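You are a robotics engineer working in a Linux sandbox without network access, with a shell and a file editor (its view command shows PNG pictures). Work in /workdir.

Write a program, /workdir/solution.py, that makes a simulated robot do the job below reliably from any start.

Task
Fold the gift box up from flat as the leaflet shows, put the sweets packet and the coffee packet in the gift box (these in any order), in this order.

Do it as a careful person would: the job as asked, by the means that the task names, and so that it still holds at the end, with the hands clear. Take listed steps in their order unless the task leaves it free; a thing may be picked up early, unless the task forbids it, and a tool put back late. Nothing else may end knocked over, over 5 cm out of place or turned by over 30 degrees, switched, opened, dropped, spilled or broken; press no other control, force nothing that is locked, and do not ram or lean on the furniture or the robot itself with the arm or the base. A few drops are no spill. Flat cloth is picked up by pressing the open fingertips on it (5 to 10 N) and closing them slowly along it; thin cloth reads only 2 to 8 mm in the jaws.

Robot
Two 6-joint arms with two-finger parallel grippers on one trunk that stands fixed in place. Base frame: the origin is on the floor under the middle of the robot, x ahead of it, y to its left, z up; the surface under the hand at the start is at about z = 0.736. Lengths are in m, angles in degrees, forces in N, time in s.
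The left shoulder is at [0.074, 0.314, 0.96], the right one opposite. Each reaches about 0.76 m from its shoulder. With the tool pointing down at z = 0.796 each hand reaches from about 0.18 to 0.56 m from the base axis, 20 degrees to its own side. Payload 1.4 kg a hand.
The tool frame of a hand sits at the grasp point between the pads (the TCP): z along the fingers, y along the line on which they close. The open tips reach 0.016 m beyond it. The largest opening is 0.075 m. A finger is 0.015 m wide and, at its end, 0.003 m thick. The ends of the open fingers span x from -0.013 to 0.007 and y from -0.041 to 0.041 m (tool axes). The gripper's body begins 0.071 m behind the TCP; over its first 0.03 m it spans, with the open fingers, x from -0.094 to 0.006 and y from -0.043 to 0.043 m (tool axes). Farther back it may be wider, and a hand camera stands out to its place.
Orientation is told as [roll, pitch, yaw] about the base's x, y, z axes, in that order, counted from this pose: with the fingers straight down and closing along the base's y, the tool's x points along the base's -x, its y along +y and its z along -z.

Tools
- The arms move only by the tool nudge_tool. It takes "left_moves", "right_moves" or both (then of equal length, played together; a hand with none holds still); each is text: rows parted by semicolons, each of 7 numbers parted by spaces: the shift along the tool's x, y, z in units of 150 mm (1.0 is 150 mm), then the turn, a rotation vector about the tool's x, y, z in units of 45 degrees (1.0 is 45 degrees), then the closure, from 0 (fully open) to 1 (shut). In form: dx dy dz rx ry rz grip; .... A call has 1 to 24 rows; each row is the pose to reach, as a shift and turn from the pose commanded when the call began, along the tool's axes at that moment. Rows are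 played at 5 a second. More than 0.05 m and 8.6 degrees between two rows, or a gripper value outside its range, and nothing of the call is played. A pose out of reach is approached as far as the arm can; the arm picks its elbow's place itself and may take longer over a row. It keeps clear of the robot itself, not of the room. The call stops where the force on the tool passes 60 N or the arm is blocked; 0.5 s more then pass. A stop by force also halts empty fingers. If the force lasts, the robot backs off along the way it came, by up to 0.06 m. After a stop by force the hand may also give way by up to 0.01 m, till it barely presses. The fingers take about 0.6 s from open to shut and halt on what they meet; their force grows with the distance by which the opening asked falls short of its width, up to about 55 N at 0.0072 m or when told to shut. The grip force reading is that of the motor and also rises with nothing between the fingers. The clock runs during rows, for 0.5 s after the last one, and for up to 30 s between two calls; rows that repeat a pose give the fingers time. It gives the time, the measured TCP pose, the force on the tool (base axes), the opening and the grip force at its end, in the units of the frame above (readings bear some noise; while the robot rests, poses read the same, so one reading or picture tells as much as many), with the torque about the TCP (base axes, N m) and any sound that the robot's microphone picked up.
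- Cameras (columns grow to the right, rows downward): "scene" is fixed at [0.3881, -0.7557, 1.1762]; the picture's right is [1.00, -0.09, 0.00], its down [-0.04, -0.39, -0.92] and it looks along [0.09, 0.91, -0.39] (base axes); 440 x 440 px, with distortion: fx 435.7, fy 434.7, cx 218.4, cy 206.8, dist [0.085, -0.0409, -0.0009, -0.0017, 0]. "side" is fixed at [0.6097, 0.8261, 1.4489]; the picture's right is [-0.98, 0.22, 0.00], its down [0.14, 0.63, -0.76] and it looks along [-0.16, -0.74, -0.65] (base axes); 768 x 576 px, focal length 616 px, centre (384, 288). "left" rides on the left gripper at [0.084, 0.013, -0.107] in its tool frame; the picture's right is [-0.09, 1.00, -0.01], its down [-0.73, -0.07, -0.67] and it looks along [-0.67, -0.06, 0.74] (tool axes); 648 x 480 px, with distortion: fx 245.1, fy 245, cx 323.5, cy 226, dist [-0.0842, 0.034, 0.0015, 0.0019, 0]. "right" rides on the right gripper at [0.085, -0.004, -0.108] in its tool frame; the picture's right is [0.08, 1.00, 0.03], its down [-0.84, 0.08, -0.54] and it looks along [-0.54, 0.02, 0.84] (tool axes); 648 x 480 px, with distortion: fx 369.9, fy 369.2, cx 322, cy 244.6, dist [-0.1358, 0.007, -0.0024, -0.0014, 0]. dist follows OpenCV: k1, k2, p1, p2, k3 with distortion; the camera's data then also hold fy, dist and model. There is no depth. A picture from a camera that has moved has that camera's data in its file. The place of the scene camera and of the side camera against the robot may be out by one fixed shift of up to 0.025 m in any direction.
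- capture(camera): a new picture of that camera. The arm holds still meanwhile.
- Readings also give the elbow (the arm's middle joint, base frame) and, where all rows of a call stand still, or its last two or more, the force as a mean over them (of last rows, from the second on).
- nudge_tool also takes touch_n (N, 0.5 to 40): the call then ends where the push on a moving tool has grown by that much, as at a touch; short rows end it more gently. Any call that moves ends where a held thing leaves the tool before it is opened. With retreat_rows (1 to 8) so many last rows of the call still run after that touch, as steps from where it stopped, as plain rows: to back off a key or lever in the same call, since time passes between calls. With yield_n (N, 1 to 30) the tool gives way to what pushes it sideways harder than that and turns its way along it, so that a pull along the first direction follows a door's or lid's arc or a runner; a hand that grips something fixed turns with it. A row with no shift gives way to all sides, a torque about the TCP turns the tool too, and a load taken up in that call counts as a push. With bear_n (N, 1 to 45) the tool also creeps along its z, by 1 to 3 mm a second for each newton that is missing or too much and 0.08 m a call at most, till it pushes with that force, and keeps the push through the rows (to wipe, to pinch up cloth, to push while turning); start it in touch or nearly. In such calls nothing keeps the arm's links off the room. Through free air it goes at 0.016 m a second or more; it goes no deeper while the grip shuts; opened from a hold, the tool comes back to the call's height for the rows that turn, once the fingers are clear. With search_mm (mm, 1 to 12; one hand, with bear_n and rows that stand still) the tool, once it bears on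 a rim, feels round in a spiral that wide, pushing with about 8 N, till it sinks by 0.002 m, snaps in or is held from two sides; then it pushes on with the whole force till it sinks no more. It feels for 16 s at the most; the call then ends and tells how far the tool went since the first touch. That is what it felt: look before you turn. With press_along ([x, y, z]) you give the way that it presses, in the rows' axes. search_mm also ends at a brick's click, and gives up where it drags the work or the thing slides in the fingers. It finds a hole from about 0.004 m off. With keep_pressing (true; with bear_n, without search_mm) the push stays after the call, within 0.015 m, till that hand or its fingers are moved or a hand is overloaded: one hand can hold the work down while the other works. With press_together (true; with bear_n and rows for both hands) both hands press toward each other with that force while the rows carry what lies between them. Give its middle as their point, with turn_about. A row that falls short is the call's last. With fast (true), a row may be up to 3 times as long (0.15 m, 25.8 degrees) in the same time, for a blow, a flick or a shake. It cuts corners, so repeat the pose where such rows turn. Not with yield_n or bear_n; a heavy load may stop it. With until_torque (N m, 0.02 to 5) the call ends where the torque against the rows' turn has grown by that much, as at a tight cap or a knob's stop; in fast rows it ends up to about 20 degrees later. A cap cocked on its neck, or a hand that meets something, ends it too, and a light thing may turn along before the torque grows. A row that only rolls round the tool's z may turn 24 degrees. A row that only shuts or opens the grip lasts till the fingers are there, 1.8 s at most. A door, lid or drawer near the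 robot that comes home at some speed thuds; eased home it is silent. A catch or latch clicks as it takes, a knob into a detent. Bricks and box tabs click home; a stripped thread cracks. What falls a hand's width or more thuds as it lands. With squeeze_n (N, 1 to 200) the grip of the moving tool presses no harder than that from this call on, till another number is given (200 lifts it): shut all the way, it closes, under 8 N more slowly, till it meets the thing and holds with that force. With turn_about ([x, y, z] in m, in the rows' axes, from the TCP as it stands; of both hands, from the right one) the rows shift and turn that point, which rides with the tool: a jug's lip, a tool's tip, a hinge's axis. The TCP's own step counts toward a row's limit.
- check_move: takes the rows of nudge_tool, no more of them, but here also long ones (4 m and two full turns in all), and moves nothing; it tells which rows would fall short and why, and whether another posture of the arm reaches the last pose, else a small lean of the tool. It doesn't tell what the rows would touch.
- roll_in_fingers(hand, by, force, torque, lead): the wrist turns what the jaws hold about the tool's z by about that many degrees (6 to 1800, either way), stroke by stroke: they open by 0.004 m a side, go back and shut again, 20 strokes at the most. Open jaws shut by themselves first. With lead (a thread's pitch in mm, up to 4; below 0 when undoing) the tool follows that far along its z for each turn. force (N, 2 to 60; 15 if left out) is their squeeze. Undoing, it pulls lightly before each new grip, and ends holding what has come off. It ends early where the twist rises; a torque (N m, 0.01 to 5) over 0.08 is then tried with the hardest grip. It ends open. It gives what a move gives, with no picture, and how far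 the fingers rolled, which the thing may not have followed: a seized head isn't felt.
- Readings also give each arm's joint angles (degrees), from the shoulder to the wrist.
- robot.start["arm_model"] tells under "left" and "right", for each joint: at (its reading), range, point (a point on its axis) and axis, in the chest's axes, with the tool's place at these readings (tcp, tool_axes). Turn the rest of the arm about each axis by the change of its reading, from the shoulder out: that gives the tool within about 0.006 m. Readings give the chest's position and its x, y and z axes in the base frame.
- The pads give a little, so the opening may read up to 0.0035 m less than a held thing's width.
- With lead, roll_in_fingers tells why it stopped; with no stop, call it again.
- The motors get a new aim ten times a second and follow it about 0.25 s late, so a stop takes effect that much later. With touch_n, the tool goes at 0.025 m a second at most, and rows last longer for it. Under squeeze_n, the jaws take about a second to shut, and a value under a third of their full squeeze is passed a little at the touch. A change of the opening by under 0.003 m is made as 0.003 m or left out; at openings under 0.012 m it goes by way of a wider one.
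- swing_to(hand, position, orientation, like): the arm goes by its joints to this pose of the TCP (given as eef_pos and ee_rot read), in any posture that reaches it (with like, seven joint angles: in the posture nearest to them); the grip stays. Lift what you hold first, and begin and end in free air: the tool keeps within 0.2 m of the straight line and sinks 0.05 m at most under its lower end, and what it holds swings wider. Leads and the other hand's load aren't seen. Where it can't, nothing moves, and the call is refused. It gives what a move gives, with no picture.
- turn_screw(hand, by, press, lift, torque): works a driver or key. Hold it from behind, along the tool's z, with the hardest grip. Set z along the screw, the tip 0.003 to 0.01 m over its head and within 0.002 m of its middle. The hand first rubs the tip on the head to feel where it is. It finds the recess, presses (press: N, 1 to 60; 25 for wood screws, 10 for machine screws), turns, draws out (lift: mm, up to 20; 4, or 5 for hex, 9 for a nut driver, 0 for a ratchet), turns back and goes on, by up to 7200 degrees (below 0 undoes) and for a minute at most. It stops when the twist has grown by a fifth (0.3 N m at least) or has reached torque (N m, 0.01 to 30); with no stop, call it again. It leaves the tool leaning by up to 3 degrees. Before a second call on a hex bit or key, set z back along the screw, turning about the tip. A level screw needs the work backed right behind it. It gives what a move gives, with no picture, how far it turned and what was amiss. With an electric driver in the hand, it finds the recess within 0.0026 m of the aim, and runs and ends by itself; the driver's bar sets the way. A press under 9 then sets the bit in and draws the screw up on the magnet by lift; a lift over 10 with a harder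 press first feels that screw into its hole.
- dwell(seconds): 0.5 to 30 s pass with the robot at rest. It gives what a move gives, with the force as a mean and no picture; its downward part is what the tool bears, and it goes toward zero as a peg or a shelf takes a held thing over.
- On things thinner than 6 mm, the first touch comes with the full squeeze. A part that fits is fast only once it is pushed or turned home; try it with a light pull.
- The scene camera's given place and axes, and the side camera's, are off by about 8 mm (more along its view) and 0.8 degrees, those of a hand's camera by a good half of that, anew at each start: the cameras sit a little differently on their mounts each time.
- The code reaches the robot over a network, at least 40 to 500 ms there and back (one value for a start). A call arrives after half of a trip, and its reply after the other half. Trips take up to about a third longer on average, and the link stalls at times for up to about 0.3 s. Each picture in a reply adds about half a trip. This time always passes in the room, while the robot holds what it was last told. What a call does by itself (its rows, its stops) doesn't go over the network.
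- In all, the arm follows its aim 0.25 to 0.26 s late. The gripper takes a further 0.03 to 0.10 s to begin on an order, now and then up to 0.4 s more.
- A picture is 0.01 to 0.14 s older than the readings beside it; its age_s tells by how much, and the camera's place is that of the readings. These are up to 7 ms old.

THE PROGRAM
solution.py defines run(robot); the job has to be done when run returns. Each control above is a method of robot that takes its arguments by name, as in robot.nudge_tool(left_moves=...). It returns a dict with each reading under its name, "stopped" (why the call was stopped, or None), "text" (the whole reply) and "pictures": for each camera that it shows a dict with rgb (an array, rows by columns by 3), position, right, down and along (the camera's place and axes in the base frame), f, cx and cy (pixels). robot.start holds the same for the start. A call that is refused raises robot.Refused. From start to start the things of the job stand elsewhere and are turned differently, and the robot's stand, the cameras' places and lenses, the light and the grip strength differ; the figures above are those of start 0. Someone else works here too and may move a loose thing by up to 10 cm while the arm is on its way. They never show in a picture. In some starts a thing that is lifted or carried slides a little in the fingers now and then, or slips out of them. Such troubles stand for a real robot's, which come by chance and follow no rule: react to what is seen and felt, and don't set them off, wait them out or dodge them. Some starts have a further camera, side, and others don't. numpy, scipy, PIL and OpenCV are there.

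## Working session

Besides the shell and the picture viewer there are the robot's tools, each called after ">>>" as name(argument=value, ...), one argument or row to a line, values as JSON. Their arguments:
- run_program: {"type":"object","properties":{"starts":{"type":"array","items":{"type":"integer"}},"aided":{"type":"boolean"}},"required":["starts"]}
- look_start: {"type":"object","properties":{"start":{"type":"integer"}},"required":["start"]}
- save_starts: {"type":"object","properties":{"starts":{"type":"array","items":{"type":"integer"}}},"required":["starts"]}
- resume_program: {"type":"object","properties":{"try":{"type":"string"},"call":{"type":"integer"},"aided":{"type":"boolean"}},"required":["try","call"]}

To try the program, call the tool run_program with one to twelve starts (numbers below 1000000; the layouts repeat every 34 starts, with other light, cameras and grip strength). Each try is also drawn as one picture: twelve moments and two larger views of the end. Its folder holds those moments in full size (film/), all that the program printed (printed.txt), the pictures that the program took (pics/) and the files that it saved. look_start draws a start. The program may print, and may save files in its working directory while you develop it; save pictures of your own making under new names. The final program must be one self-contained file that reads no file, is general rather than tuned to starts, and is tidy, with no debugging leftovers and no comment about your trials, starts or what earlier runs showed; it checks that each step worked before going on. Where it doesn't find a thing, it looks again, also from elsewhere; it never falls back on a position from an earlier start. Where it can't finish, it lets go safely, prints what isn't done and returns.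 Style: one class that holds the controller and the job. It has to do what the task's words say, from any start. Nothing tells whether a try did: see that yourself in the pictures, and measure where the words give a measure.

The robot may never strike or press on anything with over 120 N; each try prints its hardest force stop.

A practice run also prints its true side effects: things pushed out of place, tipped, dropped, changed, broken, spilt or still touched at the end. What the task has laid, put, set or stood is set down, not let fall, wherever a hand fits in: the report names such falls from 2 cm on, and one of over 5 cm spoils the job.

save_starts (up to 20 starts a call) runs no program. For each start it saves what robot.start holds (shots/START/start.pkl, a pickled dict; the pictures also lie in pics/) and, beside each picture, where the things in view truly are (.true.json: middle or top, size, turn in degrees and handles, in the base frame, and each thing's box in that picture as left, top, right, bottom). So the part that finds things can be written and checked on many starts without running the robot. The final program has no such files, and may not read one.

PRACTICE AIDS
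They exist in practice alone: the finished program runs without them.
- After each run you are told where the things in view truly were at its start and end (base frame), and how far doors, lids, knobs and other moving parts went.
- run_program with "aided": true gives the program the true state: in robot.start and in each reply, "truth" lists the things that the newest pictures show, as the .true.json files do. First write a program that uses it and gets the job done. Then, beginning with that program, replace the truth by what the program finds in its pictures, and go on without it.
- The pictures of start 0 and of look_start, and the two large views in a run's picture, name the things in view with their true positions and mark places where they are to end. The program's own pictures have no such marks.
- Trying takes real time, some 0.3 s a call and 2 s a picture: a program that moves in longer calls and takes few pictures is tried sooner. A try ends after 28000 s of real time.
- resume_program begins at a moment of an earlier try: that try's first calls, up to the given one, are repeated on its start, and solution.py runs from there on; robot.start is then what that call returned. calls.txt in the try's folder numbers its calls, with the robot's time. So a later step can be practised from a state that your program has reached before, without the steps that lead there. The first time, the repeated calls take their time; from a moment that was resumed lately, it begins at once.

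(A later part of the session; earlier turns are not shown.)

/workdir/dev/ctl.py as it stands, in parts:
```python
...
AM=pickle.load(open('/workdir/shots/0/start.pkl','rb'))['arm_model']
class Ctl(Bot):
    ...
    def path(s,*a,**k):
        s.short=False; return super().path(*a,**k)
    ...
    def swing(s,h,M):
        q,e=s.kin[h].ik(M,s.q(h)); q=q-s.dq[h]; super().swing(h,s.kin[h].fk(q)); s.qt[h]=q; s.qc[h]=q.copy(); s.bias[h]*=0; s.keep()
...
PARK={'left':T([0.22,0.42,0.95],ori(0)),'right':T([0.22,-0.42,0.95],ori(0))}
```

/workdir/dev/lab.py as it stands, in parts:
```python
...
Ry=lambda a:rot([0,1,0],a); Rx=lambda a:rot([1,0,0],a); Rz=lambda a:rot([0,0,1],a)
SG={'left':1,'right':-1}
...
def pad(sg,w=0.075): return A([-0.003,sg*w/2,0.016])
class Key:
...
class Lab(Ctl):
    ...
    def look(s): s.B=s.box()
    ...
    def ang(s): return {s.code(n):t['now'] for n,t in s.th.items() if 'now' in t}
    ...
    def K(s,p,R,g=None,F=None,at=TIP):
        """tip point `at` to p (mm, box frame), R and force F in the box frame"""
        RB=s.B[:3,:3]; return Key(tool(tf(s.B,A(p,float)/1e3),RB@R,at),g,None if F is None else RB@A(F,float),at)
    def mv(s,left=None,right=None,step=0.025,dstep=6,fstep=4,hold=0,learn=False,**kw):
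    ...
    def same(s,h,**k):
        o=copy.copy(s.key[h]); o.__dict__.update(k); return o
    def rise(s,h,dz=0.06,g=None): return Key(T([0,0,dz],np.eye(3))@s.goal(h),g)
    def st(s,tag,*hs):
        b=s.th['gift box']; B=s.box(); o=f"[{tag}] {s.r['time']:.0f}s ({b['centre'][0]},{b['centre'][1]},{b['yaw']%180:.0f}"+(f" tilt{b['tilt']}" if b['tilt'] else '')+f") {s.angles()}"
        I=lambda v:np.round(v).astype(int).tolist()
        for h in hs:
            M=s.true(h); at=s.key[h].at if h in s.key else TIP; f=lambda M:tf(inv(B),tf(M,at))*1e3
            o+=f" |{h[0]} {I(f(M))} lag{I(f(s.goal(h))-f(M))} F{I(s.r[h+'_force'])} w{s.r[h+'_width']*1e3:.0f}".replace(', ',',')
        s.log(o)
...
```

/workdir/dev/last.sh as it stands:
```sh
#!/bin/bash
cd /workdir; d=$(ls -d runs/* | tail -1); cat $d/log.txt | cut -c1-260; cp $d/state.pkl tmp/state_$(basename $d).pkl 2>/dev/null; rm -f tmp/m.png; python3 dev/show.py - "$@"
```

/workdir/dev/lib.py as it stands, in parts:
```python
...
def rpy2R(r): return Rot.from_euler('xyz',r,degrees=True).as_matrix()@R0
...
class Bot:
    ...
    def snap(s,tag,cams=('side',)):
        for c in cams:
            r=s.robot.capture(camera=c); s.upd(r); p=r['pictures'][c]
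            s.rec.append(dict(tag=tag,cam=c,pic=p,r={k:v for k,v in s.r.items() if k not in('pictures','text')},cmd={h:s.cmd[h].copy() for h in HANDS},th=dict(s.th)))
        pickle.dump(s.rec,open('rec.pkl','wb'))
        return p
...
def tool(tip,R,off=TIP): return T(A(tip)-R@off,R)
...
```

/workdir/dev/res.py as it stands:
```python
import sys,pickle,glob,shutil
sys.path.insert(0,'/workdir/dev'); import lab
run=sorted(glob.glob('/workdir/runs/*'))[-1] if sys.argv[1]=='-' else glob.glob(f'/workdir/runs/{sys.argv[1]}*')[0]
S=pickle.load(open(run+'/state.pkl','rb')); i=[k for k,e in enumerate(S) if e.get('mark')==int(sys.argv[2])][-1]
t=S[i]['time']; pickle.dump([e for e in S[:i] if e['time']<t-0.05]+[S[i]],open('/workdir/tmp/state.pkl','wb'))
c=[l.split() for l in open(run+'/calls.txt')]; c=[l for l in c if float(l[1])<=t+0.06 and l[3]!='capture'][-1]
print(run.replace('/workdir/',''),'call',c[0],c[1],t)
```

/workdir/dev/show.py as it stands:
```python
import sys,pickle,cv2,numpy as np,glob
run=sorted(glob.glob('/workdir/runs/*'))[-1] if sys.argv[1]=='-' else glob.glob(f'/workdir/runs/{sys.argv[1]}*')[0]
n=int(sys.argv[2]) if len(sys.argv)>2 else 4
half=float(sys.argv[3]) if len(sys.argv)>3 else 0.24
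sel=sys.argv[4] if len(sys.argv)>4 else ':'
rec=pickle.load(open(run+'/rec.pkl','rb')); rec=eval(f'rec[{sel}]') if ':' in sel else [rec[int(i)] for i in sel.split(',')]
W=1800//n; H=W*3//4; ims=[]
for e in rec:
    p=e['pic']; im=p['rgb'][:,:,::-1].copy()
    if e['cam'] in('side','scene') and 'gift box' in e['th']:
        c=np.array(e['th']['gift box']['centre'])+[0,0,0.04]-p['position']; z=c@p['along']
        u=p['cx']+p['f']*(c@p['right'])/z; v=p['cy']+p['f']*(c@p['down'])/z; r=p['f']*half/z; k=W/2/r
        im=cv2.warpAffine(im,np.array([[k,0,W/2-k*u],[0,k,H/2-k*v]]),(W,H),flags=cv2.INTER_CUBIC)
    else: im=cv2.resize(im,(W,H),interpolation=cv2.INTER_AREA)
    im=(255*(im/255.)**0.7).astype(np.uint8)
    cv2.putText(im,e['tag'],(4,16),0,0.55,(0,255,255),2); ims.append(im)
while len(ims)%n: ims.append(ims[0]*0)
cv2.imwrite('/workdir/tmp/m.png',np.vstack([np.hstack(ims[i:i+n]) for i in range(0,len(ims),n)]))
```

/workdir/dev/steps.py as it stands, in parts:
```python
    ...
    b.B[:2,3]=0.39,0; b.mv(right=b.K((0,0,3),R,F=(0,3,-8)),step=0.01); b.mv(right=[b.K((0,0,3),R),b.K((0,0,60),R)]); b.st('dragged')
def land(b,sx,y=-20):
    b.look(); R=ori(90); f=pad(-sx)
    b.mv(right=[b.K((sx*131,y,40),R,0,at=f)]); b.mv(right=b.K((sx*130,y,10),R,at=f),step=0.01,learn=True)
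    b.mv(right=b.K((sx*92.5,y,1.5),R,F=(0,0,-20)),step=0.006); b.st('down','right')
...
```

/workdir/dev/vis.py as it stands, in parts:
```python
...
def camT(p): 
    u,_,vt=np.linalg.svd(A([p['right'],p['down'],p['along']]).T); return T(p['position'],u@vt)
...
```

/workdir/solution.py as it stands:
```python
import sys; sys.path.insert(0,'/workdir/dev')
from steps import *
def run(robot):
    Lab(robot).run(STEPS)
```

>>> resume_program(
  try="runs/020_start4",
  call=43,
  aided=true,
)

```text
start 4: the program ran to its end; ended at 108 s after 14 calls; force stops 0; side effects: giftbox is still touched; picture: runs/022_start4/film.png
truly, at the start (base frame, m): gift box middle [0.407, -0.094, 0.732], turned -87.0 degrees; sweets packet middle [0.253, 0.223, 0.745], turned -95.0 degrees; gift box inside top [0.411, -0.094, 0.734], turned -87.0 degrees; coffee packet middle [0.424, -0.394, 0.749], turned 28.0 degrees; gift box left front ear middle [0.306, 0.036, 0.732], turned to 0.0 degrees (shut 90.0, open 0.0); gift box left outer wall middle [0.4, 0.044, 0.732], turned to 0.0 degrees (shut 90.0, open 0.0); gift box left wall top middle [0.398, 0.076, 0.732], turned to 0.0 degrees (shut 90.0, open 0.0); gift box left inner wall middle [0.397, 0.108, 0.732], turned to 0.0 degrees (shut 90.0, open 0.0); gift box front wall middle [0.311, -0.099, 0.732], turned to 0.0 degrees (shut 90.0, open 0.0); gift box right front ear middle [0.319, -0.233, 0.732], turned to 0.0 degrees (shut 90.0, open 0.0); gift box right wall top middle [0.415, -0.263, 0.732], turned to 0.0 degrees (shut 90.0, open 0.0); gift box left back ear middle [0.494, 0.045, 0.732], turned to 0.0 degrees (shut 90.0, open 0.0); gift box right outer wall middle [0.414, -0.231,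 0.732], turned to 0.0 degrees (shut 90.0, open 0.0); gift box right inner wall middle [0.417, -0.295, 0.732], turned to 0.0 degrees (shut 90.0, open 0.0); gift box back wall middle [0.502, -0.089, 0.732], turned to 0.0 degrees (shut 90.0, open 0.0); gift box right back ear middle [0.508, -0.224, 0.732], turned to 0.0 degrees (shut 90.0, open 0.0)
truly, at the end (base frame, m): gift box middle [0.389, -0.005, 0.732], turned -87.0 degrees; sweets packet middle [0.253, 0.223, 0.745], turned -95.0 degrees; gift box inside top [0.393, -0.005, 0.734], turned -87.0 degrees; coffee packet middle [0.424, -0.394, 0.749], turned 28.0 degrees; gift box front wall middle [0.295, -0.01, 0.74], turned to 14.7 degrees (shut 90.0, open 0.0); gift box right front ear middle [0.302, -0.144, 0.739], turned to 0.0 degrees (shut 90.0, open 0.0); gift box right outer wall middle [0.396, -0.143, 0.732], turned to 0.0 degrees (shut 90.0, open 0.0); gift box right wall top middle [0.397, -0.175, 0.732], turned to 0.0 degrees (shut 90.0, open 0.0); gift box left front ear middle [0.289, 0.125, 0.739], turned to 0.0 degrees (shut 90.0, open 0.0); gift box back wall middle [0.485, -0.001, 0.734], turned to 4.0 degrees (shut 90.0, open 0.0); gift box left outer wall middle [0.383, 0.132, 0.732], turned to 0.0 degrees (shut 90.0, open 0.0); gift box right inner wall middle [0.399, -0.207, 0.732], turned to 0.0 degrees (shut 90.0, open 0.0); gift box right back ear middle [0.49, -0.135, 0.734], turned to 0.0 degrees (shut 90.0, open 0.0); gift box left wall top middle [0.381, 0.164, 0.732], turned to -0.0 degrees (shut 90.0, open 0.0); gift box left back ear middle [0.477, 0.134, 0.734], turned to 0.0 degrees (shut 90.0, open 0.0); gift box left inner wall middle [0.38, 0.196, 0.732], turned to -0.0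 degrees (shut 90.0, open 0.0)
truly, parts that move: gift box left front ear turns from 90 (shut) to 0 (open) degrees: 0 at the start, 0 to 0 on the way, 0 at the end; gift box left outer wall turns from 90 (shut) to 0 (open) degrees: 0 at the start, 0 to 0.1 on the way, 0 at the end; gift box left wall top turns from 90 (shut) to 0 (open) degrees: 0 at the start, 0 to 0 on the way, -0 at the end; gift box left inner wall turns from 90 (shut) to 0 (open) degrees: 0 at the start, 0 to 0 on the way, -0 at the end; gift box front wall turns from 90 (shut) to 0 (open) degrees: 0 at the start, 0 to 32.9 on the way, 14.7 at the end; gift box right front ear turns from 90 (shut) to 0 (open) degrees: 0 at the start, 0 to 0 on the way, 0 at the end; gift box right wall top turns from 90 (shut) to 0 (open) degrees: 0 at the start, 0 to 0 on the way, 0 at the end; gift box left back ear turns from 90 (shut) to 0 (open) degrees: 0 at the start, 0 to 0 on the way, 0 at the end
```

```bash
cd /workdir; dev/last.sh 1 120
```

```text
resumed 77.7 77.7
== 3 second
[down] 83s (0.39,-0.006,93) W[4,4] L[0,0|0,-0,-0] R[0,0|0,-0,-0] |r [-96,-21,3] lag[3,1,-1] F[-1,2,24] w75
[sq] 85s (0.39,-0.006,93) W[4,4] L[0,0|0,-0,-0] R[0,0|0,-0,-0] |r [-92,-21,3] lag[0,1,-1] F[-6,-3,24] w70
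[wait] 88s (0.39,-0.006,93) W[4,4] L[0,0|0,-0,-0] R[0,0|0,-0,-0] |r [-92,-21,3] lag[0,1,-2] F[0,5,18] w70
[wait] 90s (0.39,-0.006,93) W[4,4] L[0,0|0,-0,-0] R[0,0|0,-0,-0] |r [-92,-21,3] lag[0,1,-1] F[-6,-3,24] w70
[wait] 93s (0.39,-0.006,93) W[4,4] L[0,0|0,-0,-0] R[0,0|0,-0,-0] |r [-94,-23,1] lag[2,3,0] F[-1,3,25] w70
[roll8] 95s (0.39,-0.006,93) W[13,4] L[0,0|0,-0,-0] R[0,0|0,-0,-0] |r [-58,-22,3] lag[2,2,0] F[-4,-1,21] w70
[roll16] 98s (0.39,-0.006,93) W[23,4] L[0,0|0,-0,-0] R[0,0|0,-0,-0] |r [-57,-22,3] lag[1,2,0] F[-5,-1,20] w69
[roll24] 100s (0.39,-0.006,93) W[33,4] L[0,0|0,-0,-0] R[0,0|0,-0,-0] |r [-57,-23,3] lag[1,3,0] F[-4,-2,18] w67
[roll32] 102s (0.393,-0.005,93) W[15,4] L[0,0|0,-0,-0] R[0,0|0,0,0] |r [-61,-24,-1] lag[2,3,4] F[-5,-3,18] w52
[wait] 105s (0.389,-0.005,93) W[15,4] L[0,0|0,-0,-0] R[0,0|0,0,0] |r [-54,-22,-5] lag[-2,0,8] F[5,4,12] w32
[wait] 108s (0.389,-0.005,93) W[15,4] L[0,0|0,-0,-0] R[0,0|0,0,0] |r [-53,-24,-5] lag[-2,3,8] F[-3,-2,10] w32
```

```bash
cd /workdir; cat > tmp/ikq.py <<'EOF'
import sys; sys.path.insert(0,'/workdir/dev')
from lab import *
kin=Kin(AM['right'])
def best(M):
    o=None
    for q6 in (-1.5,0,1.5):
        q0=kin.at.copy(); q0[5]=q6
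        q,e=kin.ik(M,q0,it=60,margin=0.05)
        if o is None or e<o[1]-1e-4: o=(q,e)
    return o
if __name__=='__main__':
  for cx in (0.36,0.40,0.43):
    for sx,yaw in ((-1,-90),(-1,90),(1,90),(1,-90)):
      for pitch in (0,20):
        out=[]
        for th,te in ((50,0),(60,0),(70,0),(110,0),(80,0),(80,110)):
            # wall frame: rotate about y
            Rw=Ry(sx*(90-th)); Re=Rz(-sx*te)
            p=A([cx+sx*0.0665,-0.105,0.735])+Rw@(Re@A([0,-0.04,0.033]))
            R=Rw@Re@ori(yaw,pitch*np.sign(yaw))
            q,e=best(tool(p,R)); out.append(f'{e*1e3:3.0f}/{np.degrees(q[3]):4.0f}/{np.degrees(q[5]):4.0f}')
        print(cx,sx,yaw,pitch,' | '.join(out))
EOF
python3 tmp/ikq.py
```

```text
0.36 -1 -90 0  10/ -32/ 115 |   7/ -19/ 115 |   5/  -0/ 115 |   0/  52/ 109 |   3/  14/ 115 |   0/  29/  19
0.36 -1 -90 20  11/ -37/ 103 |   3/ -37/ 107 |   0/ -20/ 107 |   0/  41/ 100 |   0/  -2/ 106 |   0/  57/  17
0.36 -1 90 0   0/ -15/ -32 |   0/  -3/ -37 |   0/   9/ -41 |   0/  55/ -59 |   0/  20/ -45 |  27/  30/-115
0.36 -1 90 20   1/ -49/ -48 |   0/ -29/ -51 |   0/ -11/ -53 |   0/  44/ -66 |   0/   4/ -56 |  32/  51/-115
0.36 1 90 0  16/  85/ -71 |   7/  85/ -69 |   0/  80/ -67 |   0/  14/ -58 |   0/  62/ -64 |   0/  62/  45
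0.36 1 90 20  11/  85/ -72 |   2/  85/ -74 |   0/  69/ -73 |   0/  -0/ -67 |   0/  51/ -71 |   0/  41/  51
0.36 1 -90 0  13/  85/ 103 |   4/  85/ 103 |   0/  74/ 104 |   0/   7/ 110 |   0/  57/ 106 |   9/  53/-115
0.36 1 -90 20   7/  85/  99 |   0/  82/  96 |   0/  64/  97 |   0/  -4/ 100 |   0/  47/  98 |   3/  36/-115
0.4 -1 -90 0   5/ -43/ 115 |   4/ -18/ 115 |   2/   1/ 115 |   0/  58/ 107 |   0/  17/ 115 |   0/  33/  15
0.4 -1 -90 20   1/ -65/ 104 |   0/ -39/ 105 |   0/ -16/ 104 |   0/  47/  99 |   0/   3/ 103 |   0/  63/  14
0.4 -1 90 0   0/ -19/ -42 |   0/  -4/ -44 |   0/   9/ -47 |   0/  61/ -62 |   0/  22/ -51 |  32/  35/-115
0.4 -1 90 20   0/ -51/ -57 |   0/ -28/ -57 |   0/  -9/ -59 |   0/  51/ -68 |   0/   7/ -61 |  35/  57/-115
0.4 1 90 0  22/  85/ -72 |  13/  85/ -71 |   4/  85/ -69 |   0/  18/ -61 |   0/  71/ -66 |   0/  71/  43
0.4 1 90 20  17/  85/ -71 |   8/  85/ -73 |   0/  81/ -74 |   0/   4/ -69 |   0/  59/ -72 |   0/  46/  48
0.4 1 -90 0  18/  85/ 104 |  10/  85/ 103 |   0/  85/ 103 |   0/  11/ 108 |   0/  65/ 104 |  11/  59/-115
0.4 1 -90 20  13/  85/ 102 |   4/  85/  98 |   0/  74/  97 |   0/   1/  99 |   0/  55/  97 |   6/  40/-115
0.43 -1 -90 0   2/ -39/ 115 |   1/ -15/ 115 |   0/   3/ 115 |   0/  62/ 106 |   0/  19/ 113 |   0/  36/  13
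0.43 -1 -90 20   0/ -61/ 103 |   0/ -34/ 103 |   0/ -12/ 102 |   0/  52/  99 |   0/   6/ 102 |   0/  68/  12
0.43 -1 90 0   0/ -21/ -48 |   0/  -5/ -49 |   0/  10/ -51 |   0/  66/ -64 |   0/  24/ -54 |  35/  39/-115
0.43 -1 90 20   0/ -48/ -61 |   0/ -25/ -61 |   0/  -7/ -62 |   0/  56/ -70 |   0/  10/ -63 |  38/  62/-115
0.43 1 90 0  27/  85/ -73 |  18/  85/ -72 |   9/  85/ -70 |   0/  21/ -63 |   0/  82/ -68 |   0/  82/  42
0.43 1 90 20  22/  85/ -70 |  13/  85/ -72 |   3/  85/ -74 |   0/   8/ -71 |   0/  66/ -74 |   0/  51/  47
0.43 1 -90 0  23/  85/ 105 |  14/  85/ 104 |   5/  85/ 103 |   0/  15/ 106 |   0/  72/ 103 |  13/  65/-115
0.43 1 -90 20  17/  85/ 105 |   9/  85/ 100 |   0/  85/  96 |   0/   5/  98 |   0/  62/  97 |   8/  44/-115
```

```bash
cd /workdir; python3 - <<'EOF'
s=open('dev/steps.py').read()
i=s.index('def land')
s=s[:i]+'''def SR(b,sx,top,y=-20,h='right',N=12,hold=15,log=False):
    b.look(); R=ori(90); f=pad(-sx); R1=Ry(sx*2.5)@R; m=lambda k,**kw:b.mv(**{h:k},**kw); e=66.5+58.5*np.cos(np.radians(b.ang()['NF'[sx>0]]))
    m([b.K((sx*(e+6),y,45),R1,0,at=f)]); m(b.K((sx*(e+5),y,10),R1,at=f),step=0.01,learn=True)
    m(b.K((sx*(e-32.5),y,1.5),R1,F=(0,0,-28)),step=0.006,fstep=6); b.st('down',h)
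    m(b.same(h,g=0.4),hold=5,squeeze_n=N); w=b.r[h+'_width']; b.st('sq',h)
    key=lambda a:b.K((sx*(e+1-w*1e3),y,3),Ry(-sx*a)@R,F=(0,0,-22),at=pad(sx,w))
    if log:
        for a in range(0,top+1,8): m(key(a),dstep=2); b.st(f'roll{a}',h)
        m(b.same(h),hold=hold)
    else: m([key(a) for a in np.linspace(0,top,top//3+1)],hold=hold)
    b.st('roll',h)
    m(key(top*0.3),dstep=5); m(b.same(h,g=0),hold=2); m(b.rise(h,0.05)); b.st('rel')
def cracks(b):
    SR(b,-1,48,log=True); SR(b,1,48,log=True)
STEPS=[cal,drag,cracks]
'''
open('dev/steps.py','w').write(s)
EOF
python3 dev/res.py 020 2
```

```text
runs/020_start4 call 27 43.2 43.2
```

>>> resume_program(
  try="runs/020_start4",
  call=27,
  aided=true,
)

```text
start 4: the program ran to its end; ended at 102 s after 30 calls; force stops 0; side effects: none; picture: runs/023_start4/film.png
truly, at the start (base frame, m): gift box middle [0.407, -0.094, 0.732], turned -87.0 degrees; sweets packet middle [0.253, 0.223, 0.745], turned -95.0 degrees; gift box inside top [0.411, -0.094, 0.734], turned -87.0 degrees; coffee packet middle [0.424, -0.394, 0.749], turned 28.0 degrees; gift box left front ear middle [0.306, 0.036, 0.732], turned to 0.0 degrees (shut 90.0, open 0.0); gift box left outer wall middle [0.4, 0.044, 0.732], turned to 0.0 degrees (shut 90.0, open 0.0); gift box left wall top middle [0.398, 0.076, 0.732], turned to 0.0 degrees (shut 90.0, open 0.0); gift box left inner wall middle [0.397, 0.108, 0.732], turned to 0.0 degrees (shut 90.0, open 0.0); gift box front wall middle [0.311, -0.099, 0.732], turned to 0.0 degrees (shut 90.0, open 0.0); gift box right front ear middle [0.319, -0.233, 0.732], turned to 0.0 degrees (shut 90.0, open 0.0); gift box right wall top middle [0.415, -0.263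, 0.732], turned to 0.0 degrees (shut 90.0, open 0.0); gift box left back ear middle [0.494, 0.045, 0.732], turned to 0.0 degrees (shut 90.0, open 0.0); gift box right outer wall middle [0.414, -0.231, 0.732], turned to 0.0 degrees (shut 90.0, open 0.0); gift box right inner wall middle [0.417, -0.295, 0.732], turned to 0.0 degrees (shut 90.0, open 0.0); gift box back wall middle [0.502, -0.089, 0.732], turned to 0.0 degrees (shut 90.0, open 0.0); gift box right back ear middle [0.508, -0.224, 0.732], turned to 0.0 degrees (shut 90.0, open 0.0)
truly, at the end (base frame, m): gift box middle [0.39, -0.006, 0.732], turned -88.0 degrees; sweets packet middle [0.253, 0.223, 0.745], turned -95.0 degrees; gift box inside top [0.394, -0.006, 0.734], turned -88.0 degrees; coffee packet middle [0.424, -0.394, 0.749], turned 28.0 degrees; gift box back wall middle [0.485, -0.003, 0.739], turned to 14.3 degrees (shut 90.0, open 0.0); gift box right back ear middle [0.489, -0.137, 0.739], turned to 0.0 degrees (shut 90.0, open 0.0); gift box right outer wall middle [0.396, -0.144, 0.732], turned to 0.0 degrees (shut 90.0, open 0.0); gift box left back ear middle [0.478, 0.132, 0.739], turned to 0.0 degrees (shut 90.0, open 0.0); gift box right wall top middle [0.397, -0.176, 0.732], turned to -0.0 degrees (shut 90.0, open 0.0); gift box front wall middle [0.296, -0.01, 0.74], turned to 15.7 degrees (shut 90.0, open 0.0); gift box left outer wall middle [0.385, 0.131, 0.732], turned to 0.1 degrees (shut 90.0, open 0.0); gift box right inner wall middle [0.398, -0.208, 0.732], turned to -0.0 degrees (shut 90.0, open 0.0); gift box right front ear middle [0.302, -0.145, 0.74], turned to 0.0 degrees (shut 90.0, open 0.0); gift box left wall top middle [0.384, 0.163, 0.732], turned to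 -0.0 degrees (shut 90.0, open 0.0); gift box left front ear middle [0.292, 0.125, 0.74], turned to 0.0 degrees (shut 90.0, open 0.0); gift box left inner wall middle [0.382, 0.195, 0.732], turned to -0.0 degrees (shut 90.0, open 0.0)
truly, parts that move: gift box left front ear turns from 90 (shut) to 0 (open) degrees: 0 at the start, 0 to 0 on the way, 0 at the end; gift box left outer wall turns from 90 (shut) to 0 (open) degrees: 0 at the start, 0 to 0.1 on the way, 0.1 at the end; gift box left wall top turns from 90 (shut) to 0 (open) degrees: 0 at the start, 0 to 0 on the way, -0 at the end; gift box left inner wall turns from 90 (shut) to 0 (open) degrees: 0 at the start, 0 to 0 on the way, -0 at the end; gift box front wall turns from 90 (shut) to 0 (open) degrees: 0 at the start, 0 to 40.6 on the way, 15.7 at the end; gift box right front ear turns from 90 (shut) to 0 (open) degrees: 0 at the start, 0 to 0 on the way, 0 at the end; gift box right wall top turns from 90 (shut) to 0 (open) degrees: 0 at the start, 0 to 0 on the way, -0 at the end; gift box left back ear turns from 90 (shut) to 0 (open) degrees: 0 at the start, 0 to 0 on the way, 0 at the end
```

```bash
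cd /workdir; cat > dev/l.sh <<'EOF'
#!/bin/bash
cd /workdir; d=$(ls -d runs/* | tail -1); cat $d/log.txt | sed 's/-0\b/0/g; s/ L\[0,0|0,0,0\]//; s/ R\[0,0|0,0,0\]//' | cut -c1-240
[ -f $d/rec.pkl -a $# -gt 0 ] && python3 dev/show.py - "$@"; true
EOF
chmod +x dev/l.sh; dev/l.sh; cat dev/show.py
```

```text
resumed 43.2 43.2
== 2 cracks
[down] 50s (0.394,0.004,93) W[0,0] |r [-101,-25,-4] lag[9,5,5] F[-1,0,31] w75
[sq] 52s (0.392,0.005,93) W[0,0] |r [-94,-21,2] lag[3,2,0] F[-5,-3,24] w68
[roll0] 53s (0.392,0.005,93) W[2,0] |r [-61,-21,2] lag[4,2,1] F[-4,-1,23] w68
[roll8] 55s (0.392,0.005,93) W[12,0] |r [-60,-22,2] lag[4,2,1] F[-5,-2,23] w67
[roll16] 56s (0.392,0.005,93) W[22,0] |r [-60,-22,3] lag[3,3,0] F[-5,-1,21] w66
[roll24] 58s (0.392,0.005,93) W[31,0] |r [-59,-22,2] lag[2,3,1] F[-4,-1,20] w65
[roll32] 60s (0.392,0.005,93) W[41,0] |r [-59,-23,2] lag[3,4,1] F[-4,-3,20] w63
   ik short right 0.0047 [ 41.  70.  53.  85.  67. -57.]
[roll40] 62s (0.392,0.005,93) W[17,0] |r [-57,-24,-2] lag[3,5,6] F[5,6,12] w46
   ik short right 0.0113 [ 39.  70.  53.  85.  64. -59.]
[roll48] 64s (0.393,0.005,93) W[17,0] |r [-57,-24,-2] lag[5,6,7] F[-7,-2,11] w46
   ik short right 0.0113 [ 39.  70.  53.  85.  64. -59.]
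[roll] 68s (0.393,0.005,93) W[17,0] |r [-57,-24,-2] lag[5,6,8] F[-2,0,12] w46
[rel] 73s (0.392,0.005,93) W[16,0]
   ik short right 0.0021 [ 37.  81.  14.  84.  89. -57.]
[down] 79s (0.392,0.005,93) W[16,0] |r [89,-18,-8] lag[4,-2,10] F[2,3,28] w74
[sq] 81s (0.392,0.005,93) W[16,0] |r [88,-15,-3] lag[5,-5,4] F[1,1,28] w67
[roll0] 82s (0.392,0.005,93) W[16,1] |r [50,-20,-2] lag[9,0,5] F[6,5,20] w67
[roll8] 84s (0.392,0.005,93) W[16,10] |r [53,-17,2] lag[6,-3,1] F[5,5,21] w67
[roll16] 85s (0.392,0.005,93) W[16,19] |r [51,-17,1] lag[8,-3,2] F[4,4,22] w66
[roll24] 87s (0.392,0.005,93) W[16,28] |r [51,-17,0] lag[8,-3,3] F[3,3,23] w65
[roll32] 89s (0.392,0.005,93) W[16,38] |r [50,-18,0] lag[8,-2,3] F[0,2,25] w64
[roll40] 91s (0.39,0.005,93) W[16,19] |r [53,-15,-3] lag[8,-5,6] F[-3,1,20] w48
[roll48] 93s (0.391,0.005,93) W[16,19] |r [49,-17,-8] lag[10,-3,11] F[-7,0,28] w44
[roll] 96s (0.391,0.005,94) W[16,19] |r [52,-16,-6] lag[8,-4,9] F[-6,2,19] w44
[rel] 102s (0.39,0.006,92) W[16,14]
import sys,pickle,cv2,numpy as np,glob
run=sorted(glob.glob('/workdir/runs/*'))[-1] if sys.argv[1]=='-' else glob.glob(f'/workdir/runs/{sys.argv[1]}*')[0]
n=int(sys.argv[2]) if len(sys.argv)>2 else 4
half=float(sys.argv[3]) if len(sys.argv)>3 else 0.24
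sel=sys.argv[4] if len(sys.argv)>4 else ':'
rec=pickle.load(open(run+'/rec.pkl','rb')); rec=eval(f'rec[{sel}]') if ':' in sel else [rec[int(i)] for i in sel.split(',')]
W=1800//n; H=W*3//4; ims=[]
for e in rec:
    p=e['pic']; im=p['rgb'][:,:,::-1].copy()
    if e['cam'] in('side','scene') and 'gift box' in e['th']:
        c=np.array(e['th']['gift box']['centre'])+[0,0,0.04]-p['position']; z=c@p['along']
        u=p['cx']+p['f']*(c@p['right'])/z; v=p['cy']+p['f']*(c@p['down'])/z; r=p['f']*half/z; k=W/2/r
        im=cv2.warpAffine(im,np.array([[k,0,W/2-k*u],[0,k,H/2-k*v]]),(W,H),flags=cv2.INTER_CUBIC)
    else: im=cv2.resize(im,(W,H),interpolation=cv2.INTER_AREA)
    im=(255*(im/255.)**0.7).astype(np.uint8)
    cv2.putText(im,e['tag'],(4,16),0,0.55,(0,255,255),2); ims.append(im)
while len(ims)%n: ims.append(ims[0]*0)
cv2.imwrite('/workdir/tmp/m.png',np.vstack([np.hstack(ims[i:i+n]) for i in range(0,len(ims),n)]))
```

```bash
cd /workdir; sed -i "s#s/-0\\\\b/0/g#s/-0\\\\([],|]\\\\)/0\\\\1/g#" dev/l.sh
python3 - <<'EOF'
s=open('dev/steps.py').read()
i=s.index('def cracks')
s=s[:i]+'''def cracks(b):
    SR(b,-1,28); SR(b,1,28)
sin=lambda a:np.sin(np.radians(a)); cos=lambda a:np.cos(np.radians(a))
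def earkey(b,h,sx,th,te,D,beta,g=None,w=None,F=None,out=0,up=0,v=36):
    sy=SG[h]; Rw=lambda t:Ry(sx*(90-t)); Re=Rz(sy*sx*te); m=max(0,90-beta-th)
    yaw=-sy*sx*90; R=Rw(th+m)@Re@ori(yaw,20*sx)
    if w is None: w=3/cos(m)+D*np.tan(np.radians(m))
    edge=A([sx*66.5,sy*104.8,1.5])+Rw(th)@Re@A([sx*1.5,sy*v,54.5])
    return b.K(edge+Rw(th+m)@Re@A([-sx*(w/2-out),0,up-D]),R,g,F)
def wall(b,sx,beta=22):
    b.look(); a=b.ang()['NF'[sx>0]]; D=(54.5*sin(a))/cos(beta); both=lambda f,**kw:b.mv(**{h:f(h) for h in HANDS},**kw)
    w=D*np.tan(np.radians(90-beta-a))+3/cos(90-beta-a); g=1-(w+16)/75; b.log('D',D,'w',w)
    k=lambda h,th,te=0,**kw:earkey(b,h,sx,th,te,D,beta,**kw)
    both(lambda h:[Key(T([0,0,0.06],np.eye(3))@k(h,a).M,g)],step=0.04,dstep=8); both(lambda h:k(h,a,up=10),step=0.012,learn=True); both(lambda h:k(h,a,F=(0,0,-3)),step=0.005,hold=2); b.st('down',*HANDS); b.snap('down',['scene'])
    both(lambda h:k(h,a,g=1),hold=5,squeeze_n=15); b.st('sq',*HANDS)
    both(lambda h:[k(h,t) for t in np.linspace(a,90-beta,9)],step=0.006,hold=2); b.st('al',*HANDS)
    both(lambda h:[k(h,t,F=(0,0,-3)) for t in np.linspace(90-beta,118,9)],hold=15,squeeze_n=40); b.st('110',*HANDS); b.snap('110',['scene'])
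    both(lambda h:[k(h,t,F=(0,0,-2)) for t in np.linspace(118,80,6)]); b.st('80',*HANDS)
    for h in HANDS:
        b.mv(**{h:[k(h,80,t,F=(0,0,-2)) for t in np.linspace(0,118,16)]},dstep=8,hold=15); b.st('ear',*HANDS); b.snap('ear',['scene'])
        b.mv(**{h:[k(h,80,t,F=(0,0,-2)) for t in np.linspace(118,50,10)]},dstep=8)
    both(lambda h:k(h,68,50)); both(lambda h:k(h,68,50,g=0.6),hold=3); both(lambda h:k(h,68,50,up=50),hold=3); b.st('rel'); b.snap('rel',['scene'])
def near(b): wall(b,-1)
def far(b): wall(b,1)
STEPS=[cal,drag,cracks,near,far]
'''
open('dev/steps.py','w').write(s)
EOF
cat dev/l.sh; python3 dev/res.py 023 3
```

```text
#!/bin/bash
cd /workdir; d=$(ls -d runs/* | tail -1); cat $d/log.txt | sed 's/-0\([],|]\)/0\1/g; s/ L\[0,0|0,0,0\]//; s/ R\[0,0|0,0,0\]//' | cut -c1-240
[ -f $d/rec.pkl -a $# -gt 0 ] && python3 dev/show.py - "$@"; true
runs/023_start4 call 57 101.6 101.6
```

>>> resume_program(
  try="runs/023_start4",
  call=57,
  aided=true,
)

```text
start 4: the program crashed; ended at 151 s after 22 calls; force stops 1, the hardest at 60 N; side effects: none; picture: runs/024_start4/film.png
truly, at the start (base frame, m): gift box middle [0.407, -0.094, 0.732], turned -87.0 degrees; sweets packet middle [0.253, 0.223, 0.745], turned -95.0 degrees; gift box inside top [0.411, -0.094, 0.734], turned -87.0 degrees; coffee packet middle [0.424, -0.394, 0.749], turned 28.0 degrees; gift box left front ear middle [0.306, 0.036, 0.732], turned to 0.0 degrees (shut 90.0, open 0.0); gift box left outer wall middle [0.4, 0.044, 0.732], turned to 0.0 degrees (shut 90.0, open 0.0); gift box left wall top middle [0.398, 0.076, 0.732], turned to 0.0 degrees (shut 90.0, open 0.0); gift box left inner wall middle [0.397, 0.108, 0.732], turned to 0.0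 degrees (shut 90.0, open 0.0); gift box front wall middle [0.311, -0.099, 0.732], turned to 0.0 degrees (shut 90.0, open 0.0); gift box right front ear middle [0.319, -0.233, 0.732], turned to 0.0 degrees (shut 90.0, open 0.0); gift box right wall top middle [0.415, -0.263, 0.732], turned to 0.0 degrees (shut 90.0, open 0.0); gift box left back ear middle [0.494, 0.045, 0.732], turned to 0.0 degrees (shut 90.0, open 0.0); gift box right outer wall middle [0.414, -0.231, 0.732], turned to 0.0 degrees (shut 90.0, open 0.0); gift box right inner wall middle [0.417, -0.295, 0.732], turned to 0.0 degrees (shut 90.0, open 0.0); gift box back wall middle [0.502, -0.089, 0.732], turned to 0.0 degrees (shut 90.0, open 0.0); gift box right back ear middle [0.508, -0.224, 0.732], turned to 0.0 degrees (shut 90.0, open 0.0)
truly, at the end (base frame, m): gift box middle [0.512, -0.05, 0.732], turned -114.0 degrees; sweets packet middle [0.254, 0.223, 0.745], turned -95.0 degrees; gift box inside top [0.516, -0.051, 0.734], turned -114.0 degrees; coffee packet middle [0.424, -0.394, 0.749], turned 28.0 degrees; gift box right front ear middle [0.374, -0.136, 0.741], turned to 0.1 degrees (shut 90.0, open 0.0); gift box right wall top middle [0.444, -0.205, 0.733], turned to 0.3 degrees (shut 90.0, open 0.0); gift box right outer wall middle [0.457, -0.176, 0.732], turned to 0.5 degrees (shut 90.0, open 0.0); gift box right inner wall middle [0.432, -0.235, 0.733], turned to 0.3 degrees (shut 90.0, open 0.0); gift box front wall middle [0.426, -0.012, 0.742], turned to 19.4 degrees (shut 90.0, open 0.0); gift box left front ear middle [0.481, 0.111, 0.742], turned to 0.6 degrees (shut 90.0, open 0.0); gift box right back ear middle [0.544, -0.21, 0.739], turned to 0.0 degrees (shut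 90.0, open 0.0); gift box left outer wall middle [0.567, 0.076, 0.732], turned to 0.0 degrees (shut 90.0, open 0.0); gift box left wall top middle [0.58, 0.106, 0.732], turned to 0.0 degrees (shut 90.0, open 0.0); gift box left inner wall middle [0.593, 0.135, 0.732], turned to 0.0 degrees (shut 90.0, open 0.0); gift box back wall middle [0.599, -0.087, 0.739], turned to 14.4 degrees (shut 90.0, open 0.0); gift box left back ear middle [0.652, 0.037, 0.739], turned to 0.1 degrees (shut 90.0, open 0.0)
truly, parts that move: gift box left front ear turns from 90 (shut) to 0 (open) degrees: 0 at the start, 0 to 0.8 on the way, 0.6 at the end; gift box left outer wall turns from 90 (shut) to 0 (open) degrees: 0 at the start, 0 to 0.1 on the way, 0 at the end; gift box left wall top turns from 90 (shut) to 0 (open) degrees: 0 at the start, 0 to 0 on the way, 0 at the end; gift box left inner wall turns from 90 (shut) to 0 (open) degrees: 0 at the start, 0 to 0 on the way, 0 at the end; gift box front wall turns from 90 (shut) to 0 (open) degrees: 0 at the start, 0 to 40.6 on the way, 19.4 at the end; gift box right front ear turns from 90 (shut) to 0 (open) degrees: 0 at the start, -0.9 to 2.9 on the way, 0.1 at the end; gift box right wall top turns from 90 (shut) to 0 (open) degrees: 0 at the start, 0 to 0.3 on the way, 0.3 at the end; gift box left back ear turns from 90 (shut) to 0 (open) degrees: 0 at the start, 0 to 0.1 on the way, 0.1 at the end
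Traceback (most recent call last):
  File "solution.py", line 4, in run
    Lab(robot).run(STEPS)
    ~~~~~~~~~~~~~~^^^^^^^
  File "/workdir/dev/lab.py", line 108, in run
    f=steps[s.step]; s.log('==',s.step,f.__name__); s.look(); f(s); s.step+=1; s.keep(s.step)
                                                              ~^^^
  File "/workdir/dev/steps.py", line 43, in far
    def far(b): wall(b,1)
                ~~~~^^^^^
  File "/workdir/dev/steps.py", line 33, in wall
    both(lambda h:[Key(T([0,0,0.06],np.eye(3))@k(h,a).M,g)],step=0.04,dstep=8); both(lambda h:k(h,a,up=10),step=0.012,learn=True); both(lambda h:k(h,a,F=(0,0,-3)),step=0.005,hold=2); b.st('down',*HANDS); b.snap('down',['scene'])
    ~~~~^^^^^^^^^^^^^^^^^^^^^^^^^^^^^^^^^^^^^^^^^^^^^^^^^^^^^^^^^^^^^^^^^^^^^^
  File "/workdir/dev/steps.py", line 30, in <lambda>
    b.look(); a=b.ang()['NF'[sx>0]]; D=(54.5*sin(a))/cos(beta); both=lambda f,**kw:b.mv(**{h:f(h) for h in HANDS},**kw)
                                                                                   ~~~~^^^^^^^^^^^^^^^^^^^^^^^^^^^^^^^^
  File "/workdir/dev/lab.py", line 61, in mv
    if e>0.02: raise RuntimeError(f'unreachable {h} {np.degrees(qq).round()}')
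               ^^^^^^^^^^^^^^^^^^^^^^^^^^^^^^^^^^^^^^^^^^^^^^^^^^^^^^^^^^^^^^^
RuntimeError: unreachable left [ 20.  79.  14.  71.  63. -43.]
```

```bash
cd /workdir; dev/l.sh 4 0.2
```

```text
resumed 101.6 101.6
== 3 near
D 15.905933039111448 w 25.485624527108495
   !! stopped in row 5 (right hand): the force on the tool passed its limit at 60 N (the readings are from after the stop); the commanded pose is now the measured one
   STOP stopped in row 5 (right hand): the force on the tool passed its limit at 60 N (the readings are from after the stop); the commanded pose is now the measured one
[down] 112s (0.39,-0.006,92) W[16,14] |l [-101,135,16] lag[-1,6,-11] F[-10,4,28] w40 |r [-113,-144,8] lag[11,3,-3] F[-6,-9,28] w41
[sq] 115s (0.433,-0.019,81) W[13,14] L[1,0|0,0,0] R[-1,0|0,0,0] |l [-162,121,11] lag[-8,4,-6] F[-2,2,5] w0 |r [-112,-144,10] lag[-5,-7,-6] F[-2,-2,5] w10
[al] 118s (0.463,-0.035,73 tilt7) W[27,14] L[1,0|0,0,0] R[3,0|0,0,0] |l [-195,115,41] lag[-4,0,-3] F[-1,-2,-6] w0 |r [-105,-144,48] lag[-6,-7,-11] F[-1,3,-6] w4
   !! stopped in row 14 (right hand): the held thing left the tool; the commanded pose is now the measured one
   STOP stopped in row 14 (right hand): the held thing left the tool; the commanded pose is now the measured one
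[110] 122s (0.512,-0.05,66) W[19,14] L[1,0|0,0,0] |l [-241,100,33] lag[0,0,0] F[0,-1,0] w0 |r [-118,-159,40] lag[0,0,0] F[0,0,1] w0
[80] 125s (0.512,-0.05,66) W[19,14] L[1,0|0,0,0] |l [-268,89,33] lag[11,-3,7] F[5,0,-4] w0 |r [-139,-176,33] lag[4,9,7] F[5,-1,-4] w0
[ear] 133s (0.512,-0.05,66) W[19,14] L[1,0|0,0,0] |l [-205,54,42] lag[-1,-1,3] F[-7,6,1] w0 |r [-133,-172,35] lag[-1,5,5] F[5,-1,-3] w0
[ear] 144s (0.512,-0.05,66) W[19,14] L[1,0|0,0,0] |l [-229,91,38] lag[3,-4,6] F[5,-2,-2] w0 |r [-130,-108,42] lag[1,2,3] F[-7,-7,1] w0
[rel] 151s (0.512,-0.05,66) W[19,14] L[1,0|0,0,0]
== 4 far
D 14.618027248562584 w 24.882860649173782
```

View /workdir/runs/024_start4/film.png

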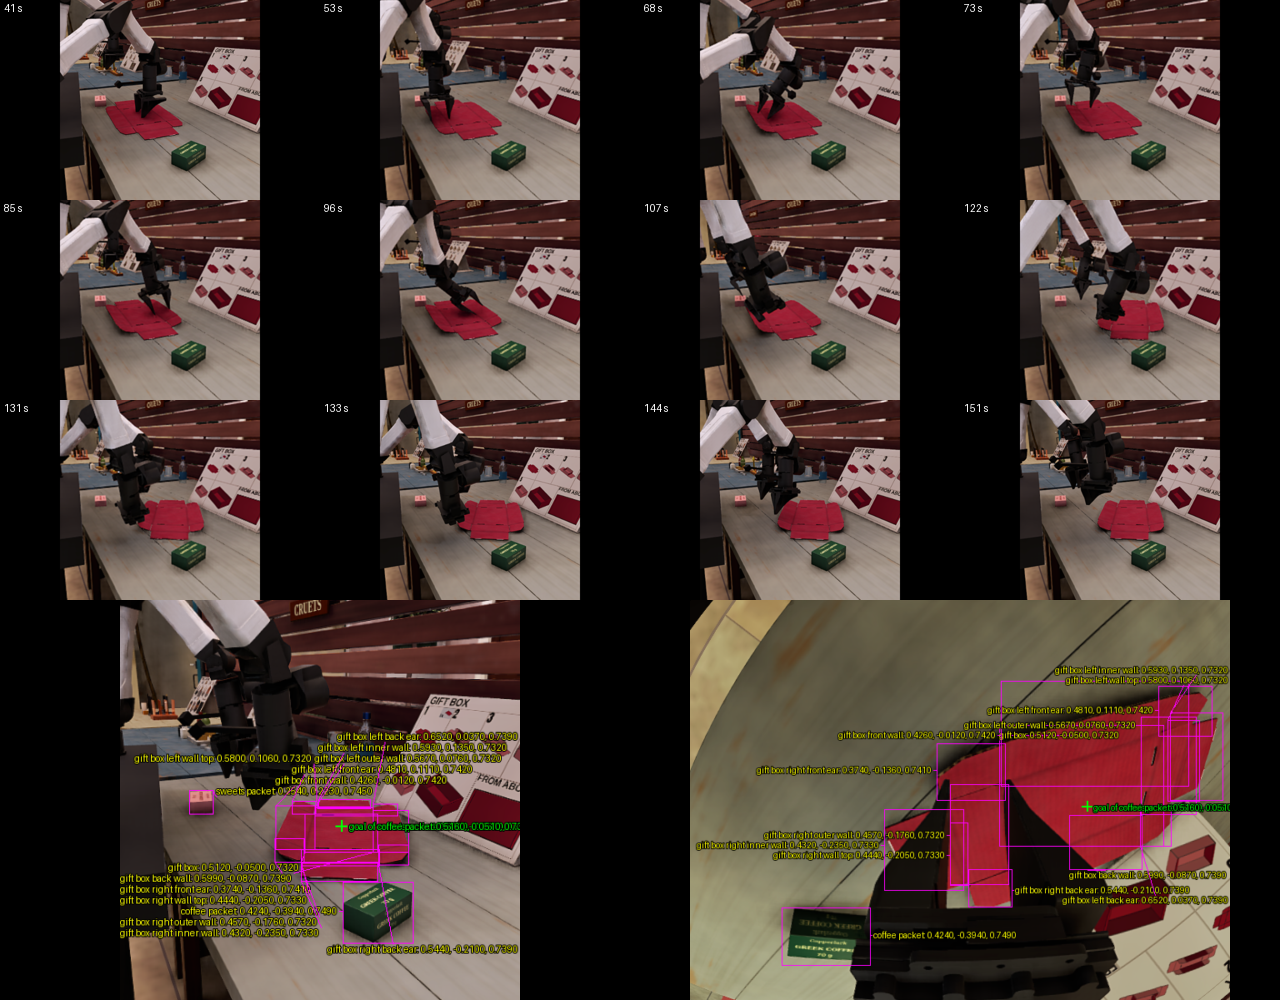

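```bash
cd /workdir; cp dev/steps.py dev/steps_a.py; cat > tmp/fing.py <<'EOF'
import sys; sys.path.insert(0,'/workdir/dev')
from lab import *
def run(robot):
    b=Lab(robot); S0=robot.start; h='right'; X0=inv(T(S0[h+'_eef_pos'],rpy2R(S0[h+'_ee_rot'])))@camT(S0['pictures'][h])
    b.swing('right',PARK['right'])
    # right camera looks along +y
    R=ori(90,57); C=R@X0[:3,:3]; b.log(C[:,2])
    cam=A([0.36,-0.13,0.95]); b.swing('right',T(cam-R@X0[:3,3],R))
    for yaw,g in ((0,0),(0,1),(-90,0),(-90,1),(-45,0)):
        b.mv(left=Key(T([0.36,0.12,0.93],ori(yaw)),g),hold=4); b.snap(f'{yaw} {g}',['right'])
EOF
cp tmp/fing.py solution.py
```

```text
(no output)
```

>>> run_program(
  starts=[4],
  aided=true,
)

```text
start 4: the program crashed; ended at 1 s after 2 calls; force stops 0; side effects: none; picture: runs/025_start4/film.png
truly, at the start (base frame, m): gift box middle [0.407, -0.094, 0.732], turned -87.0 degrees; sweets packet middle [0.253, 0.223, 0.745], turned -95.0 degrees; gift box inside top [0.411, -0.094, 0.734], turned -87.0 degrees; coffee packet middle [0.424, -0.394, 0.749], turned 28.0 degrees; gift box left front ear middle [0.306, 0.036, 0.732], turned to 0.0 degrees (shut 90.0, open 0.0); gift box left outer wall middle [0.4, 0.044, 0.732], turned to 0.0 degrees (shut 90.0, open 0.0); gift box left wall top middle [0.398, 0.076, 0.732], turned to 0.0 degrees (shut 90.0, open 0.0); gift box left inner wall middle [0.397, 0.108, 0.732], turned to 0.0 degrees (shut 90.0, open 0.0); gift box front wall middle [0.311, -0.099, 0.732], turned to 0.0 degrees (shut 90.0, open 0.0); gift box right front ear middle [0.319, -0.233, 0.732], turned to 0.0 degrees (shut 90.0, open 0.0); gift box right wall top middle [0.415, -0.263, 0.732], turned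 to 0.0 degrees (shut 90.0, open 0.0); gift box left back ear middle [0.494, 0.045, 0.732], turned to 0.0 degrees (shut 90.0, open 0.0); gift box right outer wall middle [0.414, -0.231, 0.732], turned to 0.0 degrees (shut 90.0, open 0.0); gift box right inner wall middle [0.417, -0.295, 0.732], turned to 0.0 degrees (shut 90.0, open 0.0); gift box back wall middle [0.502, -0.089, 0.732], turned to 0.0 degrees (shut 90.0, open 0.0); gift box right back ear middle [0.508, -0.224, 0.732], turned to 0.0 degrees (shut 90.0, open 0.0)
truly, at the end (base frame, m): gift box middle [0.407, -0.094, 0.732], turned -87.0 degrees; sweets packet middle [0.253, 0.223, 0.745], turned -95.0 degrees; gift box inside top [0.411, -0.094, 0.734], turned -87.0 degrees; coffee packet middle [0.424, -0.394, 0.749], turned 28.0 degrees; gift box left front ear middle [0.306, 0.036, 0.732], turned to 0.0 degrees (shut 90.0, open 0.0); gift box left outer wall middle [0.4, 0.044, 0.732], turned to 0.0 degrees (shut 90.0, open 0.0); gift box left wall top middle [0.398, 0.076, 0.732], turned to 0.0 degrees (shut 90.0, open 0.0); gift box left inner wall middle [0.397, 0.108, 0.732], turned to 0.0 degrees (shut 90.0, open 0.0); gift box front wall middle [0.311, -0.099, 0.732], turned to 0.0 degrees (shut 90.0, open 0.0); gift box left back ear middle [0.494, 0.045, 0.732], turned to 0.0 degrees (shut 90.0, open 0.0); gift box right front ear middle [0.319, -0.233, 0.732], turned to 0.0 degrees (shut 90.0, open 0.0); gift box right inner wall middle [0.417, -0.295, 0.732], turned to 0.0 degrees (shut 90.0, open 0.0); gift box right wall top middle [0.415, -0.263, 0.732], turned to 0.0 degrees (shut 90.0, open 0.0); gift box back wall middle [0.502, -0.089, 0.732], turned to 0.0 degrees (shut 90.0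, open 0.0); gift box right outer wall middle [0.414, -0.231, 0.732], turned to 0.0 degrees (shut 90.0, open 0.0); gift box right back ear middle [0.508, -0.224, 0.732], turned to 0.0 degrees (shut 90.0, open 0.0)
truly, parts that move: gift box left front ear turns from 90 (shut) to 0 (open) degrees: 0 at the start, 0 to 0 on the way, 0 at the end; gift box left outer wall turns from 90 (shut) to 0 (open) degrees: 0 at the start, 0 to 0 on the way, 0 at the end; gift box left wall top turns from 90 (shut) to 0 (open) degrees: 0 at the start, 0 to 0 on the way, 0 at the end; gift box left inner wall turns from 90 (shut) to 0 (open) degrees: 0 at the start, 0 to 0 on the way, 0 at the end; gift box front wall turns from 90 (shut) to 0 (open) degrees: 0 at the start, 0 to 0 on the way, 0 at the end; gift box right front ear turns from 90 (shut) to 0 (open) degrees: 0 at the start, 0 to 0 on the way, 0 at the end; gift box right wall top turns from 90 (shut) to 0 (open) degrees: 0 at the start, 0 to 0 on the way, 0 at the end; gift box left back ear turns from 90 (shut) to 0 (open) degrees: 0 at the start, 0 to 0 on the way, 0 at the end
Traceback (most recent call last):
  File "solution.py", line 8, in run
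    cam=A([0.36,-0.13,0.95]); b.swing('right',T(cam-R@X0[:3,3],R))
                              ~~~~~~~^^^^^^^^^^^^^^^^^^^^^^^^^^^^^
  File "/workdir/dev/ctl.py", line 54, in swing
    q,e=s.kin[h].ik(M,s.q(h)); q=q-s.dq[h]; super().swing(h,s.kin[h].fk(q)); s.qt[h]=q; s.qc[h]=q.copy(); s.bias[h]*=0; s.keep()
                                            ~~~~~~~~~~~~~^^^^^^^^^^^^^^^^^^
  File "/workdir/dev/lib.py", line 111, in swing
    r=s.robot.swing_to(hand=h,position=[float(x) for x in M[:3,3]],orientation=[float(x) for x in R2rpy(M[:3,:3])]); s.upd(r); s.cmd[h]=M.copy()
Refused: it found no way there; nothing moved
```

```bash
cd /workdir; printf "import sys; sys.path.insert(0,'/workdir/dev')\nfrom steps import *\ndef run(robot):\n    Lab(robot).run(STEPS)\n" > dev/sol_steps.py; cp dev/sol_steps.py solution.py; dev/l.sh; python3 - <<'EOF'
import pickle,glob,cv2,numpy as np
rec=pickle.load(open(sorted(glob.glob('/workdir/runs/*'))[-1]+'/rec.pkl','rb'))
ims=[(255*(e['pic']['rgb'][40:330,180:480,::-1]/255.)**0.55).astype('u1') for e in rec[:4]]
cv2.imwrite('/workdir/tmp/m.png',cv2.resize(np.hstack(ims),None,fx=1.6,fy=1.6,interpolation=cv2.INTER_CUBIC))
EOF
```

```text
[-0.03794015  0.9987901   0.03128718]Traceback (most recent call last):
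  File "<stdin>", line 2, in <module>
FileNotFoundError: [Errno 2] No such file or directory: '/workdir/runs/025_start4/rec.pkl'
```

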